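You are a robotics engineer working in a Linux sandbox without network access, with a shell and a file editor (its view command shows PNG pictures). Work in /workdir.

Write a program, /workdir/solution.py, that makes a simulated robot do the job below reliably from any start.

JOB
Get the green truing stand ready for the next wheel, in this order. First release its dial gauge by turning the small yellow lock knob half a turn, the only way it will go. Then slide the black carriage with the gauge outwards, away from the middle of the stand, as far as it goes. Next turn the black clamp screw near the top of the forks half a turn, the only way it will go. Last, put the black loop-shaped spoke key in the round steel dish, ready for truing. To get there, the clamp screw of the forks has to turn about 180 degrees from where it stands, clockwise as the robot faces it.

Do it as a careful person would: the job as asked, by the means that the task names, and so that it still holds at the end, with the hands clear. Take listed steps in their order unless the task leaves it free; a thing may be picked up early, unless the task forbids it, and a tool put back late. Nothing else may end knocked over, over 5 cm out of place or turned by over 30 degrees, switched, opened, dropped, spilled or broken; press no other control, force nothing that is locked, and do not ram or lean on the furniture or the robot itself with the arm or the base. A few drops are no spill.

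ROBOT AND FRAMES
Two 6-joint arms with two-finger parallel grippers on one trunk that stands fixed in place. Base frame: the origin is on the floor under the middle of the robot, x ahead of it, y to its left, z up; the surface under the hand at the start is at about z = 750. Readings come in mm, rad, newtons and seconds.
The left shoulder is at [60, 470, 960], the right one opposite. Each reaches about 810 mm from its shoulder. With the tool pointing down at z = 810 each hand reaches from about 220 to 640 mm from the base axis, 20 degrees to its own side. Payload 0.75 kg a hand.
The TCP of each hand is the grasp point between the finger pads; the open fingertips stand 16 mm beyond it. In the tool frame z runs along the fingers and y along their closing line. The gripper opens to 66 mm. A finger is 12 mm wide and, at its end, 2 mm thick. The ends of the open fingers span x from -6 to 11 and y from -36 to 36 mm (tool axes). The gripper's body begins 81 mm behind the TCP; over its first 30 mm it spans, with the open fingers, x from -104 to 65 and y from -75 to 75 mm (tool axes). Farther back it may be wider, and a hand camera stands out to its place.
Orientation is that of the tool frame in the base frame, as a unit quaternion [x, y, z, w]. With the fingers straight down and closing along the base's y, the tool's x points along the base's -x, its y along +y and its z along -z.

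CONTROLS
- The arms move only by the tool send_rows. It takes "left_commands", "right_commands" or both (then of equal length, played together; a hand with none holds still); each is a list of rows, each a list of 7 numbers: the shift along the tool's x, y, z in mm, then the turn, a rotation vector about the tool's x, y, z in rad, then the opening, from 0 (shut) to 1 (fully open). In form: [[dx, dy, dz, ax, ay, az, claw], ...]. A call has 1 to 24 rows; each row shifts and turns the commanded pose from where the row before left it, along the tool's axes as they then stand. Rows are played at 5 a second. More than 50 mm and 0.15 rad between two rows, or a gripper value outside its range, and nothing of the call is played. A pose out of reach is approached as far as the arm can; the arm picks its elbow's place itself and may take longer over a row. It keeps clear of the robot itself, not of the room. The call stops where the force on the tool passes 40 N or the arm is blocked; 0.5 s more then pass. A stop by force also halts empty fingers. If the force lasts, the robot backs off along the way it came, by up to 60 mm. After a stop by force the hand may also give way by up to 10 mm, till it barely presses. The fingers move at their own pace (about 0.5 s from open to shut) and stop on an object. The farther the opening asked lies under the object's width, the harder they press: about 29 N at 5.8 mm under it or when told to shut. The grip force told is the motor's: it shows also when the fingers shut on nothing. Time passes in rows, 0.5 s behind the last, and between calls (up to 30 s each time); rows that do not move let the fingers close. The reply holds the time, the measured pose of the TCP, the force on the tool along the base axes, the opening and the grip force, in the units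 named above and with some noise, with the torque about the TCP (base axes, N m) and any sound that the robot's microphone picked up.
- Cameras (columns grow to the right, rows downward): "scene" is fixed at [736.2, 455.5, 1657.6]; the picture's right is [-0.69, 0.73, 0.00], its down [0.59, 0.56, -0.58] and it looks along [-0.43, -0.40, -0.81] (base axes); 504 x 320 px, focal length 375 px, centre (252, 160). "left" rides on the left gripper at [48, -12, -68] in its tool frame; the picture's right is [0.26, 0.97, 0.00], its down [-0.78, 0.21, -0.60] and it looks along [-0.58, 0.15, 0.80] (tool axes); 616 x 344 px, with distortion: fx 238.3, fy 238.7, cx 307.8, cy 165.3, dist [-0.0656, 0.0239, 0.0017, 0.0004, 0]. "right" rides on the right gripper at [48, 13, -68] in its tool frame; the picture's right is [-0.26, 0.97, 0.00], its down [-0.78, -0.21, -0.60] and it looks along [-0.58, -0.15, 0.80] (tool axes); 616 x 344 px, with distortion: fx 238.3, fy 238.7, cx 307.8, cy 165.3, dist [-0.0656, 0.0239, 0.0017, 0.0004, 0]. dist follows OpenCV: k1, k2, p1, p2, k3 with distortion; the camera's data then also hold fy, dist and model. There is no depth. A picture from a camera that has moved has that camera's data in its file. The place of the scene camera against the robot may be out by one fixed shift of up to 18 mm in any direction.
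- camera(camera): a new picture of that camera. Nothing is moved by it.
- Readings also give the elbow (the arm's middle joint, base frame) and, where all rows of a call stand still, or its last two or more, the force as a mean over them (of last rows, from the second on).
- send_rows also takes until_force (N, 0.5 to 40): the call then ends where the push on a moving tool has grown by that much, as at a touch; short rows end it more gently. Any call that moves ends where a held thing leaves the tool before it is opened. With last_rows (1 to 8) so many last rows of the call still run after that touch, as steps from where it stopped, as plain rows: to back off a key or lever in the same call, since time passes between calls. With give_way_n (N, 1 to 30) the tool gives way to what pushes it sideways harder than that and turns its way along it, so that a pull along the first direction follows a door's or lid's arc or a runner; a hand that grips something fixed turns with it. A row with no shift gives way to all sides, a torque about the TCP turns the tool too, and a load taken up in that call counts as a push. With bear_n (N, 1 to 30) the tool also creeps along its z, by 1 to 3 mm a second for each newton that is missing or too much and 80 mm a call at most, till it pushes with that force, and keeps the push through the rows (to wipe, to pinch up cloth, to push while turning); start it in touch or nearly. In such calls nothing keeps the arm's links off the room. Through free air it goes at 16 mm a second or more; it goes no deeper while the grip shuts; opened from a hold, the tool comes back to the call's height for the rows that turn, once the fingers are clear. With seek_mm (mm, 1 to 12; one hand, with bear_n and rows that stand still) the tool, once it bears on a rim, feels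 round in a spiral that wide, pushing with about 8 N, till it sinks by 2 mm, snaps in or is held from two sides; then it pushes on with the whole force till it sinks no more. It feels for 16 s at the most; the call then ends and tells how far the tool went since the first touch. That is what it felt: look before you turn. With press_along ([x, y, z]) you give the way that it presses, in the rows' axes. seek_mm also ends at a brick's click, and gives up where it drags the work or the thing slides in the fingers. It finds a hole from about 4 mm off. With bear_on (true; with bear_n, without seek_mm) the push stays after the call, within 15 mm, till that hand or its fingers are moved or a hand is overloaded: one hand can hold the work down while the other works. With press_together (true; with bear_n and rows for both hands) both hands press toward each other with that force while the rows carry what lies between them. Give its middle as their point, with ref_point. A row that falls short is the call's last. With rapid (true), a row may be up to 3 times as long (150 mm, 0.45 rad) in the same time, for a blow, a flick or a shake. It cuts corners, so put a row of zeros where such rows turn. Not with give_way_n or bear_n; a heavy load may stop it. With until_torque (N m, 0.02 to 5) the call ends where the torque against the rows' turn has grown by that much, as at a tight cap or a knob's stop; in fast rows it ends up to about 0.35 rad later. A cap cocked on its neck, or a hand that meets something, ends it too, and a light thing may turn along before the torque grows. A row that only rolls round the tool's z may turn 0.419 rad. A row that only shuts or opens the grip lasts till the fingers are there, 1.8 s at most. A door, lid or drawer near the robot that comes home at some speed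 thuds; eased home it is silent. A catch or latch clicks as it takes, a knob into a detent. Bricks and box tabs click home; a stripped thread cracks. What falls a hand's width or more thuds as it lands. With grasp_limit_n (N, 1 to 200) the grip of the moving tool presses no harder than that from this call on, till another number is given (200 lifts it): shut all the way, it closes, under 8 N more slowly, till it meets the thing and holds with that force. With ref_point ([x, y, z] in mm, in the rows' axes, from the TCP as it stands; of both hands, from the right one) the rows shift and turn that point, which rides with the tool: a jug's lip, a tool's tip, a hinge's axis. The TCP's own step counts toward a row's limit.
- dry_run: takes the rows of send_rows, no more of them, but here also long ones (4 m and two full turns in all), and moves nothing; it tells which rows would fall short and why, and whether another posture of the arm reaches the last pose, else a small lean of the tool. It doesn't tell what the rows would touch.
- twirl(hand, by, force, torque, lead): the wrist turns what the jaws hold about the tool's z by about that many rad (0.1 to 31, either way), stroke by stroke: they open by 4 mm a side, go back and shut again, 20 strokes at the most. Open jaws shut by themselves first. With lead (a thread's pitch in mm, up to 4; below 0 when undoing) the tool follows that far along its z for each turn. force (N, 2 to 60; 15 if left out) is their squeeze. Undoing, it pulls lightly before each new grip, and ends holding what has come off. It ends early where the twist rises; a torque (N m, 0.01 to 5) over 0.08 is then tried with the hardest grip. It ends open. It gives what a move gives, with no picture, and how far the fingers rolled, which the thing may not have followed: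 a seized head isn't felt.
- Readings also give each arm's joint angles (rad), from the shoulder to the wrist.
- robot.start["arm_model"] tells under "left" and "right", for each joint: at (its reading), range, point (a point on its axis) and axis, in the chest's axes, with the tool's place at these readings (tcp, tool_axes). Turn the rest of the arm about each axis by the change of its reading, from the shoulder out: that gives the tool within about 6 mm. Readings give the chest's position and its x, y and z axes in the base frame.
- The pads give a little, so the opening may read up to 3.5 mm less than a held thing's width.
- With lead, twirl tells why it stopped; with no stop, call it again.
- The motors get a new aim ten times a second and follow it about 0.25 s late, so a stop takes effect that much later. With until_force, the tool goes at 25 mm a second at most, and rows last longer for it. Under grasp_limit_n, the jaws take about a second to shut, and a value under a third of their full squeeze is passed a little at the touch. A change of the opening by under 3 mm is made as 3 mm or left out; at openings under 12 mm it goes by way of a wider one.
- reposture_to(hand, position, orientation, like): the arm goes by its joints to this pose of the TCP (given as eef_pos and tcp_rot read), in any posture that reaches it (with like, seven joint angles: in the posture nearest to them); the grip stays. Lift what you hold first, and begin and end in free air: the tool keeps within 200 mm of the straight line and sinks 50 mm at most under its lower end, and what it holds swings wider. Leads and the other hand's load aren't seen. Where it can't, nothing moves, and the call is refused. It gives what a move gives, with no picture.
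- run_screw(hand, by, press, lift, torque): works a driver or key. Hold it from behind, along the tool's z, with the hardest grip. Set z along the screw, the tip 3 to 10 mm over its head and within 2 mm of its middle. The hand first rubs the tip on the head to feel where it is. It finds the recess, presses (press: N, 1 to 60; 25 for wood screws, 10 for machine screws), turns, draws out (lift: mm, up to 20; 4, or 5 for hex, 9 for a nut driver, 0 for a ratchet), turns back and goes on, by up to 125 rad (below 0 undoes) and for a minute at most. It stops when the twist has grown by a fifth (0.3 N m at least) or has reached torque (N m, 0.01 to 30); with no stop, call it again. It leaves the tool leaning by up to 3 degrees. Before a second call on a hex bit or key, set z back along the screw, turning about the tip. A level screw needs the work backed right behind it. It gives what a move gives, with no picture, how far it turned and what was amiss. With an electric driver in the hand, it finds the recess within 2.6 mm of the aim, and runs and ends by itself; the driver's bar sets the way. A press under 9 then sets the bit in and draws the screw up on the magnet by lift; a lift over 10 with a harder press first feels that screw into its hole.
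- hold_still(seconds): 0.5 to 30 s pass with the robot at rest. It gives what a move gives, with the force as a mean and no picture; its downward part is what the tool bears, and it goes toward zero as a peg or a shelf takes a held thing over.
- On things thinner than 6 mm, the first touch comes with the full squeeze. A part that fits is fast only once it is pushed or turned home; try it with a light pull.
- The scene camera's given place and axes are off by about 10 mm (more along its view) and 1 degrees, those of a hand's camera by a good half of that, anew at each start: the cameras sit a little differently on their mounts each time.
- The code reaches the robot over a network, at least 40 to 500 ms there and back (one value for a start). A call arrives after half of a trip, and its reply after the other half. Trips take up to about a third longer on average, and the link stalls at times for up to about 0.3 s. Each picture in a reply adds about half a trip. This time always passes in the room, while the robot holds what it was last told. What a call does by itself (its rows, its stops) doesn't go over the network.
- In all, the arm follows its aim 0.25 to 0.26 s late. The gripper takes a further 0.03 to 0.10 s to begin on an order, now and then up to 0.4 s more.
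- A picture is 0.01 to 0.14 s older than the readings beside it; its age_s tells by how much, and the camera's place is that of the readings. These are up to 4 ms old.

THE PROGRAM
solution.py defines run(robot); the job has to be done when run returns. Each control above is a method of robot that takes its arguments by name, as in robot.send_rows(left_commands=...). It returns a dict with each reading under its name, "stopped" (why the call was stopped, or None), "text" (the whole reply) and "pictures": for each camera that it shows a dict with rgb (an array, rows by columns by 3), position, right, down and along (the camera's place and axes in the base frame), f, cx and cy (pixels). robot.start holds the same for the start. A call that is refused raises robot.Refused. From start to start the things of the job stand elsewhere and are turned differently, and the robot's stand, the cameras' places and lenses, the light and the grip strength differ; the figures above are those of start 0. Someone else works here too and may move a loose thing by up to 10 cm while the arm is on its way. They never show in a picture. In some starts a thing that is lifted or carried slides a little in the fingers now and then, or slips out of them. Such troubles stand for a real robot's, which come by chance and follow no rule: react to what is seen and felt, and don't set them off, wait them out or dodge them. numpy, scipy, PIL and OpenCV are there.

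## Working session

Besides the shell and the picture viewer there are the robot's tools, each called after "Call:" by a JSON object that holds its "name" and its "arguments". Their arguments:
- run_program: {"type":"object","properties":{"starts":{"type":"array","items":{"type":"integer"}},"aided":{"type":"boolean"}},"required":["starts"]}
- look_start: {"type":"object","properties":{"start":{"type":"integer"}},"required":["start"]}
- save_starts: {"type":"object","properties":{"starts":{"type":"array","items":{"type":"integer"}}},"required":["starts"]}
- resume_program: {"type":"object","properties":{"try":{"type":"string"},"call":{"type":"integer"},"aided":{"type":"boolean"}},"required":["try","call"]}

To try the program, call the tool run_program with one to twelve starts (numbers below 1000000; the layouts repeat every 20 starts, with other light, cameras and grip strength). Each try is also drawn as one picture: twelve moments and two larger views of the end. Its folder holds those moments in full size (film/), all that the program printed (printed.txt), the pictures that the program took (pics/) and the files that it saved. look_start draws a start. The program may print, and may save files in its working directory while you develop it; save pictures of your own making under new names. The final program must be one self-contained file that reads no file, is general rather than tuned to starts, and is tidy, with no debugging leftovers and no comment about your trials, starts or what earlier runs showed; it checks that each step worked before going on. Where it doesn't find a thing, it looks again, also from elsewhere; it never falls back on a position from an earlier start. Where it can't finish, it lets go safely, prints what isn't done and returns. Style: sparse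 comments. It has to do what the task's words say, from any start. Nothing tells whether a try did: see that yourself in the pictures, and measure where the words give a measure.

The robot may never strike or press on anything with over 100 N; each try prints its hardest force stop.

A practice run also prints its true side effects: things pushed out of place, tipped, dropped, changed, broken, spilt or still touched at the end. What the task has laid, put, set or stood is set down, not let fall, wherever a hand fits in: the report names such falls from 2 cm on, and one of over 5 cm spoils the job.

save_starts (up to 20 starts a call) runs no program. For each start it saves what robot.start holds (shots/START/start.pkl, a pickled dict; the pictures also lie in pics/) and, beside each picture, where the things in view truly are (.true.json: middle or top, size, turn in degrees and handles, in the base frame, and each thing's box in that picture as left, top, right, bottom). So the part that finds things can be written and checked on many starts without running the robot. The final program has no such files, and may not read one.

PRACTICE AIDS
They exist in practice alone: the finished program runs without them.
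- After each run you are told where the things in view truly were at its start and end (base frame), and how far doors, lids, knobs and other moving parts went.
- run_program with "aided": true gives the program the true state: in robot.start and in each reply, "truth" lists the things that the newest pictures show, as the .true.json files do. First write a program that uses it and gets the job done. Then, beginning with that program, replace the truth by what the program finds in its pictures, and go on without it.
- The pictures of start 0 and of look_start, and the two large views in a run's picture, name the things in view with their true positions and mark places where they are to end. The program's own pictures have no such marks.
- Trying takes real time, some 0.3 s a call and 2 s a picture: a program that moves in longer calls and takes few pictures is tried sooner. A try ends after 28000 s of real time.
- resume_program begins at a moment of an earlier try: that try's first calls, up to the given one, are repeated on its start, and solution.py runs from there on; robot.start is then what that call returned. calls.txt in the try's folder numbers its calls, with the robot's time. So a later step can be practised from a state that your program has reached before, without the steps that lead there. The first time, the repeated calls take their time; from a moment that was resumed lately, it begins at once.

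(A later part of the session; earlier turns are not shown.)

View /workdir/v/m.png

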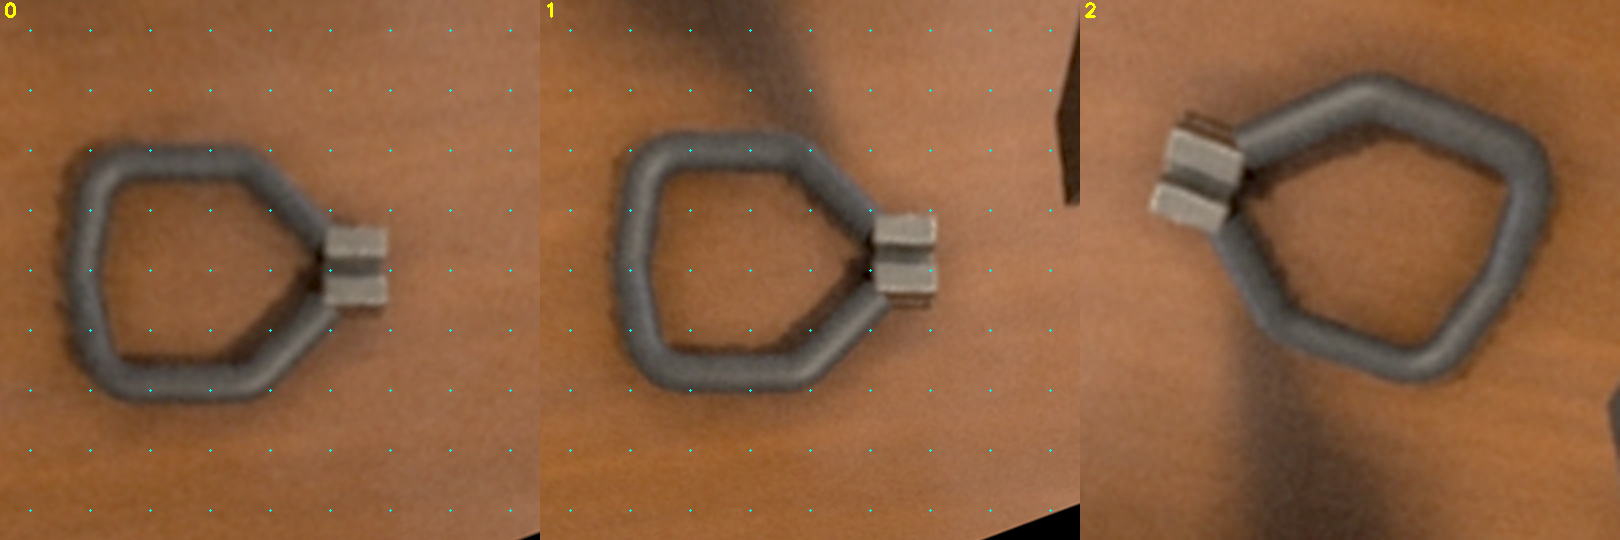

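```bash
cd /workdir && ls && cat build.sh && wc -l src/*.py
```

```text
build.sh
cal.py
cal2.py
dev.py
hy.py
hy2.py
lg.sh
mont.py
par.json
pics
plot.py
pr.sh
runs
shots
show_truth.py
solution.py
src
start0
t1.py
t10.py
t2.py
t3.py
t3b.py
t4.py
t5.py
t6.py
t7.py
t8.py
t9.py
t_ik.py
v
zoom.py
#!/bin/bash
cd /workdir/src; for p in kin cam fit hand stand arm "$@"; do cat $p.py; echo; echo; done > ../solution.py
  154 src/arm.py
   61 src/cam.py
   24 src/devlog.py
   82 src/e1.py
   86 src/e2.py
   57 src/e3.py
   37 src/e4.py
   48 src/e5.py
   56 src/e6.py
   62 src/e7.py
   21 src/e8.py
  221 src/fit.py
   19 src/hand.py
  201 src/job.py
   78 src/kin.py
   58 src/stand.py
 1265 total
```

```bash
cd /workdir && cat src/kin.py src/cam.py src/fit.py src/hand.py src/stand.py
```

```text
import numpy as np
from scipy.spatial.transform import Rotation as Rot


X, Y, Z = np.eye(3)


def unit(v):
    v = np.asarray(v, float)
    return v / np.linalg.norm(v)


def rot(v):
    return Rot.from_rotvec(np.asarray(v, float)).as_matrix()


def rotvec(R):
    return Rot.from_matrix(R).as_rotvec()


def frame(z, y):
    z = unit(z)
    y = unit(np.asarray(y, float) - np.dot(y, z) * z)
    return np.column_stack([np.cross(y, z), y, z])


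def gap(a, b):
    """The shift and turn that lead from pose a to pose b."""
    return np.r_[b[0] - a[0], rotvec(b[1] @ a[1].T)]


def damped_inverse(J):
    weight = np.array([1, 1, 1, 200, 200, 200.0])
    J = J * weight[:, None]
    return J.T @ np.linalg.inv(J @ J.T + 25 * np.eye(6)) * weight


class Chain:
    def __init__(self, start, hand):
        m = start["arm_model"][hand]
        self.at = np.array(m["at"], float)
        self.range = np.array(m["range"], float)
        C = np.array(start["chest axes"], float).T
        o = np.array(start["chest position"], float)
        self.point = np.array(m["point"], float) @ C.T + o
        self.axis = np.array(m["axis"], float) @ C.T
        self.tcp = C @ np.array(m["tcp"], float) + o
        self.R = Rot.from_matrix(C @ np.array(m["tool_axes"], float).T).as_matrix()
        self.live = [i for i in range(7) if np.linalg.norm(self.axis[i]) > 0.5]

    def fk(self, q):
        R, t = np.eye(3), np.zeros(3)
        pts, axes = [], []
        for i in self.live:
            a = unit(self.axis[i])
            pts.append(R @ self.point[i] + t)
            axes.append(R @ a)
            Ri = rot(a * (q[i] - self.at[i]))
            t = t + R @ (self.point[i] - Ri @ self.point[i])
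            R = R @ Ri
        return R @ self.tcp + t, R @ self.R, np.array(pts), np.array(axes)

    def jacobian(self, q):
        p, _, pts, axes = self.fk(q)
        return np.vstack([np.cross(axes, p - pts).T, axes.T])

    def ik(self, p, R, q0):
        q = np.array(q0, float)
        for _ in range(80):
            pc, Rc, pts, axes = self.fk(q)
            e = np.r_[p - pc, 200 * rotvec(R @ Rc.T)]
            if np.linalg.norm(e) < 0.05:
                break
            J = np.vstack([np.cross(axes, pc - pts).T, 200 * axes.T])
            dq = J.T @ np.linalg.solve(J @ J.T + 25 * np.eye(6), e)
            q[self.live] += dq * min(1, 0.3 / np.abs(dq).max())
            q = np.clip(q, self.range[:, 0], self.range[:, 1])
        return q, np.linalg.norm(e)
import cv2
from scipy import ndimage


class View:
    """A picture with its camera; R and t (columns: right, down, along) may be refined."""

    def __init__(self, pic):
        self.rgb = np.asarray(pic["rgb"])
        self.h, self.w = self.rgb.shape[:2]
        self.t = np.array(pic["position"], float)
        self.R = Rot.from_matrix(np.column_stack([pic["right"], pic["down"], pic["along"]])).as_matrix()
        self.f = np.array([pic["f"], pic.get("fy", pic["f"])], float)
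        self.c = np.array([pic["cx"], pic["cy"]], float)
        self.dist = np.array(pic.get("dist", np.zeros(5)), float)
        self.smooth = cv2.GaussianBlur(self.rgb.astype(np.float32), (0, 0), 0.8)
        self.covered = None
        self.maps = {}

    def bend(self, x, y):
        k1, k2, p1, p2, k3 = self.dist
        r2 = np.minimum(x * x + y * y, 4.0)
        s = 1 + r2 * (k1 + r2 * (k2 + r2 * k3))
        return np.stack([x * s + 2 * p1 * x * y + p2 * (r2 + 2 * x * x),
                         y * s + p1 * (r2 + 2 * y * y) + 2 * p2 * x * y], -1)

    def project(self, P, R=None, t=None):
        Q = (np.asarray(P, float) - (self.t if t is None else t)) @ (self.R if R is None else R)
        z = np.maximum(Q[..., 2], 1.0)
        return self.bend(Q[..., 0] / z, Q[..., 1] / z) * self.f + self.c

    def rays(self, uv):
        goal = (np.asarray(uv, float) - self.c) / self.f
        xy = goal.copy()
        for _ in range(12):
            xy += goal - self.bend(xy[..., 0], xy[..., 1])
        return np.concatenate([xy, np.ones(xy.shape[:-1] + (1,))], -1) @ self.R.T

    def on_level(self, uv, z):
        d = self.rays(uv)
        return self.t + d * ((z - self.t[2]) / np.minimum(d[..., 2], -1e-3))[..., None]

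    def inside(self, uv, margin=0):
        return ((uv[..., 0] >= margin) & (uv[..., 0] <= self.w - 1 - margin)
                & (uv[..., 1] >= margin) & (uv[..., 1] <= self.h - 1 - margin))

    def sample(self, uv):
        m = uv.astype(np.float32)
        return cv2.remap(self.smooth, m[..., 0], m[..., 1], cv2.INTER_LINEAR, borderMode=cv2.BORDER_REPLICATE)

    def edge_map(self, cue, direction):
        """At half size: the nearness of an edge whose normal points in one of 16 directions."""
        if (cue, direction) not in self.maps:
            n = np.array([np.cos(direction * np.pi / 8), np.sin(direction * np.pi / 8)])
            uv = np.stack(np.meshgrid(np.arange(0, self.w, 2), np.arange(0, self.h, 2)), -1)
            side = np.array([-n[1], n[0]])
            across = contrast(np.array(cue), self.sample(uv - 1.3 * n), self.sample(uv + 1.3 * n))
            along = contrast(np.array(PLAIN), self.sample(uv - 1.3 * side), self.sample(uv + 1.3 * side))
            edge = np.clip((across - 1.5 * along - 0.2) / 2, 0, 1).astype(np.float32)
            self.maps[cue, direction] = cv2.GaussianBlur(cv2.dilate(edge, np.ones((3, 3))), (0, 0), 0.8)
        return self.maps[cue, direction]
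class Solid:
    """A convex body between two parallel polygons, grown by a radius; `cue` names its outline's contrast."""

    def __init__(self, cue, bottom, top, radius=0.0):
        self.cue, self.radius = cue, radius
        a, b = np.array(bottom, float), np.array(top, float)
        n = len(a)
        self.corners = np.vstack([a, b])
        self.centre = self.corners.mean(0)
        i = np.arange(n)
        j = (i + 1) % n
        cap = np.cross(a[1] - a[0], a[2] - a[1])
        normals = np.vstack([np.cross(a[j] - a, b - a), cap, cap])
        anchors = np.vstack([a, a[0], b[0]])
        normals *= np.sign(((anchors - self.centre) * normals).sum(1))[:, None]
        self.normals = normals / np.linalg.norm(normals, axis=1)[:, None]
        self.offsets = (self.normals * anchors).sum(1)
        self.edges = np.vstack([np.c_[i, j, i, np.full(n, n)], np.c_[i + n, j + n, i, np.full(n, n + 1)],
                                np.c_[j, j + n, i, j]])

    def across(self, axis):
        """Drops the edges that run along an axis, as they tell little of a turn about it or a slide along it."""
        run = self.corners[self.edges[:, 0]] - self.corners[self.edges[:, 1]]
        self.edges = self.edges[np.abs(run @ axis) < 0.9 * np.linalg.norm(run, axis=1)]
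        return self

    def outline(self, eye):
        front = self.normals @ eye > self.offsets
        return self.edges[front[self.edges[:, 2]] != front[self.edges[:, 3]], :2]

    def hides(self, P, eye, margin=0.0):
        den = (eye - P) @ self.normals.T
        s = (self.offsets + 0.7 * self.radius + margin - P @ self.normals.T) / np.where(np.abs(den) < 1e-9, 1e-9, den)
        enter = np.where(den < 0, s, -np.inf).max(1)
        leave = np.where(den >= 0, s, np.inf).min(1)
        return (leave > np.maximum(enter, 0.001)) & (enter < 1)


def prism(cue, polygon, half, centre, axes, radius=0.0):
    flat = np.c_[polygon, np.zeros(len(polygon))] @ axes.T + centre
    return Solid(cue, flat - half * axes[:, 2], flat + half * axes[:, 2], radius)


def box(cue, xs, ys, zs, turn=(0, 0, 0), radius=0.0):
    span = np.array([xs, ys, zs], float)
    half = np.abs(span[:, 1] - span[:, 0]) / 2 - radius
    square = np.array([(-1, -1), (1, -1), (1, 1), (-1, 1)])
    return prism(cue, half[:2] * square, half[2], span.mean(1), rot(turn), radius)


def rod(cue, centre, axis, radius, half, sides=16):
    a = (np.arange(sides) + 0.5) * 2 * np.pi / sides
    return prism(cue, radius * np.c_[np.cos(a), np.sin(a)], half, centre, frame(axis, np.roll(axis, 1)))


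class Outline:
    """Points on the visible outlines of solids, as seen from the camera pose (R, t)."""

    def __init__(self, view, solids, R, t, step=4.0, margin=3):
        rows = []
        for k, s in enumerate(solids):
            if s.cue is None:
                continue
            for a, b in s.outline(t):
                length = np.linalg.norm(s.corners[b] - s.corners[a])
                reach = np.linalg.norm((s.corners[a] + s.corners[b]) / 2 - t)
                n = int(np.clip(length * view.f[0] / reach / step, 1, 160 / step))
                trim = min(max(1.2 - s.radius, 0) / length, 0.3)
                rows += [(k, a, b, trim + (1 - 2 * trim) * (m + 0.5) / n) for m in range(n)]
        self.index, self.eye = np.array(rows).reshape(-1, 4), t
        P, T = self.points(solids)
        which = self.index[:, 0].astype(int)
        uv = view.project(P, R, t)
        keep = view.inside(uv, margin) & ((P - t) @ R[:, 2] > 0.45 * np.linalg.norm(P - t, axis=1))
        for k, s in enumerate(solids):
            keep &= ~(s.hides(P, t, 2.0 if s.cue is None else -0.05) & (which != k))
        if view.covered is not None:
            px = np.clip(uv, 0, [view.w - 1, view.h - 1]).astype(int)
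            keep &= ~view.covered[px[:, 1], px[:, 0]]
        self.index, self.which, self.P, self.uv = self.index[keep], which[keep], P[keep], uv[keep]
        d = view.project(self.P + 0.01 * T[keep], R, t) - self.uv
        n = np.c_[d[:, 1], -d[:, 0]] / (np.linalg.norm(d, axis=1)[:, None] + 1e-12)
        inward = self.P + 0.02 * (np.array([s.centre for s in solids])[self.which] - self.P)
        self.n = n * np.sign(((self.uv - view.project(inward, R, t)) * n).sum(1))[:, None]
        self.cue = np.array([s.cue or 0 for s in solids])[self.which]

    def points(self, solids):
        which = self.index[:, 0].astype(int)
        first = np.cumsum([0] + [len(s.corners) for s in solids])[which]
        corners = np.vstack([s.corners for s in solids])
        A, B = (corners[first + self.index[:, c].astype(int)] for c in (1, 2))
        out = np.cross(B - A, A - self.eye)
        out *= np.sign((out * (A - np.array([s.centre for s in solids])[which])).sum(1))[:, None]
        out *= (np.array([s.radius for s in solids])[which] / (np.linalg.norm(out, axis=1) + 1e-9))[:, None]
        return A + (B - A) * self.index[:, 3:] + out, B - A


PLAIN, GREEN, YELLOW, BRIGHT, DARK = range(1, 6)


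def contrast(cue, inner, outer):
    """Strength of the step from inner to outer colours; about 1 is a faint but clear edge."""
    a, b = inner.mean(-1) + 20, outer.mean(-1) + 20
    light = (a - b) / np.sqrt(50 * (a + b))
    hue = (inner + 20) / a[..., None] - (outer + 20) / b[..., None]
    hue = hue * np.sqrt((a + b) / 200)[..., None]
    plain = np.sqrt(light ** 2 + 2 * (hue ** 2).sum(-1))
    green = 1.5 * (hue[..., 1] - hue[..., 0])
    yellow = hue[..., 0] - hue[..., 2]
    return np.select([cue == GREEN, cue == YELLOW, cue == BRIGHT, cue == DARK],
                     [green, yellow, light, np.where(light < 0.01, plain, plain / 3)], plain) / 0.04


def find_edges(view, line, reach):
    """Offset along each normal to the best edge within reach (px), and the trust in it."""
    s = np.arange(-reach - 1.5, reach + 1.6, 0.5)
    side = np.c_[-line.n[:, 1], line.n[:, 0]][:, None]
    uv = line.uv[:, None] + line.n[:, None] * s[None, :, None]
    c = sum(view.sample(uv + side * o) for o in (-1.2, 0, 1.2)) / 3
    G = contrast(line.cue[:, None], c[:, :-4], c[:, 4:])
    s = s[3:-3]
    mid = G[:, 1:-1]
    peaks = mid * ((mid >= G[:, 2:]) & (mid > G[:, :-2]))
    k = (np.sqrt(np.clip(peaks, 0, 9)) * np.exp(-(s / (reach + 0.5)) ** 2)).argmax(1)
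    i = np.arange(len(k))
    a, b, c = G[i, k], G[i, k + 1], G[i, k + 2]
    return s[k] + 0.25 * np.clip((a - c) / (a - 2 * b + c - 1e-9), -1, 1), np.clip(peaks[i, k] - 0.6, 0, 1)


def support(view, line):
    """For each outline point, how well it sits on an edge (0 to 1)."""
    if not len(line.uv):
        return np.zeros(0)
    d, w = find_edges(view, line, 2)
    return w * np.exp(-0.5 * (d / 0.9) ** 2)


class PoseFit:
    """Fits a camera pose to the outlines of solids, from a guess with errors about a pivot."""

    def __init__(self, view, solids, R, t, pivot, sigma_turn, sigma_shift):
        self.view, self.solids, self.R0, self.t0, self.pivot = view, solids, R, t, pivot
        self.sigma = np.r_[np.radians(sigma_turn) * np.ones(3), sigma_shift * np.ones(3)]

    def pose(self, x):
        x = x * self.sigma
        turn = rot(x[:3])
        return turn @ self.R0, self.pivot + turn @ (self.t0 - self.pivot) + x[3:]

    def project(self, P, x):
        return self.view.project(P, *self.pose(x))

    def jacobian(self, P, x):
        uv = self.project(P, x)
        return uv, np.stack([(self.project(P, x + 0.01 * e) - uv) / 0.01 for e in np.eye(6)], -1)

    def refine(self, x, reaches, step=4.0):
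        for reach in reaches:
            line = Outline(self.view, self.solids, *self.pose(x), step)
            if len(line.uv) < 8:
                break
            d, trust = find_edges(self.view, line, reach)
            J = np.einsum("na,nak->nk", line.n, self.jacobian(line.P, x)[1])
            dx = np.zeros(6)
            for scale in np.array([2, 1, 0.7, 0.5]) * max(reach / 2.5, 1):
                w = 0.3 * trust / (1 + ((d - J @ dx) / scale) ** 2) ** 2 / max(reach / 2.5, 1) ** 2
                dx = np.linalg.solve((J.T * w) @ J + np.eye(6), (J.T * w) @ d - x)
            x = x + dx
        return x

    def score(self, x):
        s = support(self.view, Outline(self.view, self.solids, *self.pose(x)))
        return s.sum() / (len(s) + 20)

    def candidates(self, draws, keep):
        """Slides the outline over the picture, for several poses drawn from the guess's errors."""
        view = self.view
        line = Outline(view, self.solids, self.R0, self.t0, 7.0)
        if len(line.uv) < 8:
            return []
        J = self.jacobian(line.P, np.zeros(6))[1].mean(0)
        spread = J @ J.T
        gain = J.T @ np.linalg.inv(spread)
        r = int(np.clip(1.6 * np.sqrt(spread.diagonal().max()), 3, 24))
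        bins = np.round(np.arctan2(line.n[:, 1], line.n[:, 0]) * 8 / np.pi).astype(int) % 16
        kinds, layer = np.unique(line.cue * 16 + bins, return_inverse=True)
        pad = r + 20
        maps = np.stack([np.pad(view.edge_map(k // 16, k % 16), pad, constant_values=0.3) for k in kinds])
        windows = np.lib.stride_tricks.sliding_window_view(maps, (2 * r + 1, 2 * r + 1), (1, 2))
        shifts = 2.0 * np.stack(np.meshgrid(np.arange(-r, r + 1), np.arange(-r, r + 1)), -1)
        cost = 0.008 * ((shifts @ gain.T) ** 2).sum(-1)
        rng = np.random.default_rng(0)
        found = []
        for k in range(draws):
            x = rng.normal(size=6) * (k > 0)
            x -= gain @ (J @ x)
            at = np.round(self.project(line.P, x) / 2).astype(int) + pad - r
            at = np.clip(at, 0, np.array(windows.shape[2:0:-1]) - 1)
            fit = windows[layer, at[:, 1], at[:, 0]].mean(0) - cost - 0.004 * x @ x
            best = np.unravel_index(fit.argmax(), fit.shape)
            found.append((fit[best], x + gain @ shifts[best]))
        return [x for _, x in sorted(found, key=lambda f: -f[0])[:keep]]

    def solve(self, draws=60, keep=5):
        tries = [self.refine(x, (6, 4, 3), 7.0) for x in [np.zeros(6)] + self.candidates(draws, keep)]
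        x = self.refine(max(tries, key=lambda x: self.score(x) - 0.003 * x @ x), (3, 2, 2))
        return (*self.pose(x), self.score(x))


def best_setting(view, shape, settings, play=1.0):
    """The setting of a moving part whose outline fits a located view best, and how well it does."""
    def score(setting):
        fit = PoseFit(view, shape(setting), view.R, view.t, view.t, 0.01, play)
        return fit.score(fit.refine(np.zeros(6), (4, 2), 2.0))

    step = settings[1] - settings[0]
    coarse = max(settings, key=score)
    fine = coarse + step * np.linspace(-1.2, 1.2, 9)
    scores = np.array([score(s) for s in fine])
    weight = np.exp((scores - scores.max()) / 0.02)
    return weight @ fine / weight.sum(), scores.max()
OPEN = 66.0
TIP_Z = 15.0


def fingers(width, back=34.0):
    """The wedge-shaped ends of both fingers, in the tool frame."""
    def section(side, d):
        x0, x1 = -2.0 - 0.36 * d, 7.8 + 0.2 * d
        y0, y1 = width / 2 + 0.1 * d, width / 2 + 1.85 + 0.436 * d
        return [(x, side * y, TIP_Z - d) for x, y in ((x0, y0), (x1, y0), (x1, y1), (x0, y1))]
    return [Solid(DARK, section(side, back), section(side, 0)) for side in (-1, 1)]


def finger_mask(view, width, R, t):
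    """The pixels that the fingers cover, for a camera at (R, t) in the tool frame."""
    uv = np.stack(np.meshgrid(np.arange(0, view.w, 4), np.arange(0, view.h, 4)), -1) + 1.5
    far = t + 300 * view.rays(uv.reshape(-1, 2)) @ view.R @ R.T
    hit = np.any([f.hides(far, t, 0.8) for f in fingers(width, 90)], 0).reshape(uv.shape[:2])
    return np.kron(hit, np.ones((4, 4), bool))[:view.h, :view.w]
# The stand's shape in its own frame: origin on the bench under the plate's middle, the carriage
# sliding outwards along -x, the lock knob pointing along +y.
KNOB = np.array([-69.0, 123.4, 31.0])
WING = np.array([-107.5, -35.0, 190.0])
TRAVEL = 40.0


def paddle(turn=0.0, slide=0.0):
    x = KNOB[0] - slide
    return box(YELLOW, (x - 11.9, x + 11.9), (116.1, 131), (27.6, 34.4), Y * turn, 1.5)


def carriage(slide=0.0):
    x = KNOB[0] - slide
    return [box(PLAIN, (x - 16.6, x + 16.6), (67, 103.8), (21, 36.2), radius=2.2),
            rod(PLAIN, (x, 110, 31), Y, 3.8, 6), rod(PLAIN, (x, 85.3, 62), Z, 4.9, 26),
            rod(PLAIN, (x, 85.3, 113), Y, 26.9, 8.5, 32)]


def wing(turn=0.0):
    return box(PLAIN, (-115.6, -99.4), (-38.1, -31.9), (174.2, 205.8), X * turn)


def framework():
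    solids = [box(GREEN, (-139.2, 139.2), (-153.4, 153.4), (11, 12.4)),
              box(BRIGHT, (36.1, 127.2), (120.8, 145.1), (12.4, 12.6)),
              box(PLAIN, (-135.1, -34.5), (72.5, 99.5), (12.4, 20.1)),
              box(PLAIN, (-84.1, -65.4), (-54.1, -15.9), (19, 204.1)),
              box(PLAIN, (64.4, 82.3), (-54.1, -15.9), (19, 204.4)),
              box(PLAIN, (-115.8, -64.7), (-61.9, -8.1), (12.4, 19))]
    for xs, low in (((-65.4, -59.2), 150), ((56.8, 64), 165)):
        solids.append(box(PLAIN, xs, (-56.3, -13.7), (low, 228.7)))
        for side in (-1, 1):
            horn = ((5.2, 228.7), (21.3, 228.7), (21.3, 257.2), (17.9, 257.2), (5.2, 237.6))
            solids.append(Solid(PLAIN, *[[(x, -35 + side * y, z) for y, z in horn] for x in xs]))
    for side in (-1, 1):
        solids.append(rod(PLAIN, (-88.7, -35 + side * 12.7, 172), X, 2.9, 4.7, 12))
        solids.append(rod(PLAIN, (-101, -35 + side * 17.9, 20), Z, 5.5, 0.8, 12))
    return solids


class Stand:
    """Where the stand is, and how far its parts have been moved."""

    def __init__(self, origin, yaw):
        self.origin, self.axes = np.array(origin, float), rot(Z * yaw)
        self.knob = self.slide = self.screw = 0.0
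        self.framework = framework()

    def to_base(self, p, R):
        return self.origin + self.axes @ p, self.axes @ R

    def to_own(self, p, R):
        return self.axes.T @ (p - self.origin), self.axes.T @ R

    def solids(self, without=()):
        parts = {"knob": [paddle(self.knob, self.slide)], "carriage": carriage(self.slide), "screw": [wing(self.screw)]}
        return self.framework + [s for name, part in parts.items() if name not in without for s in part]
```

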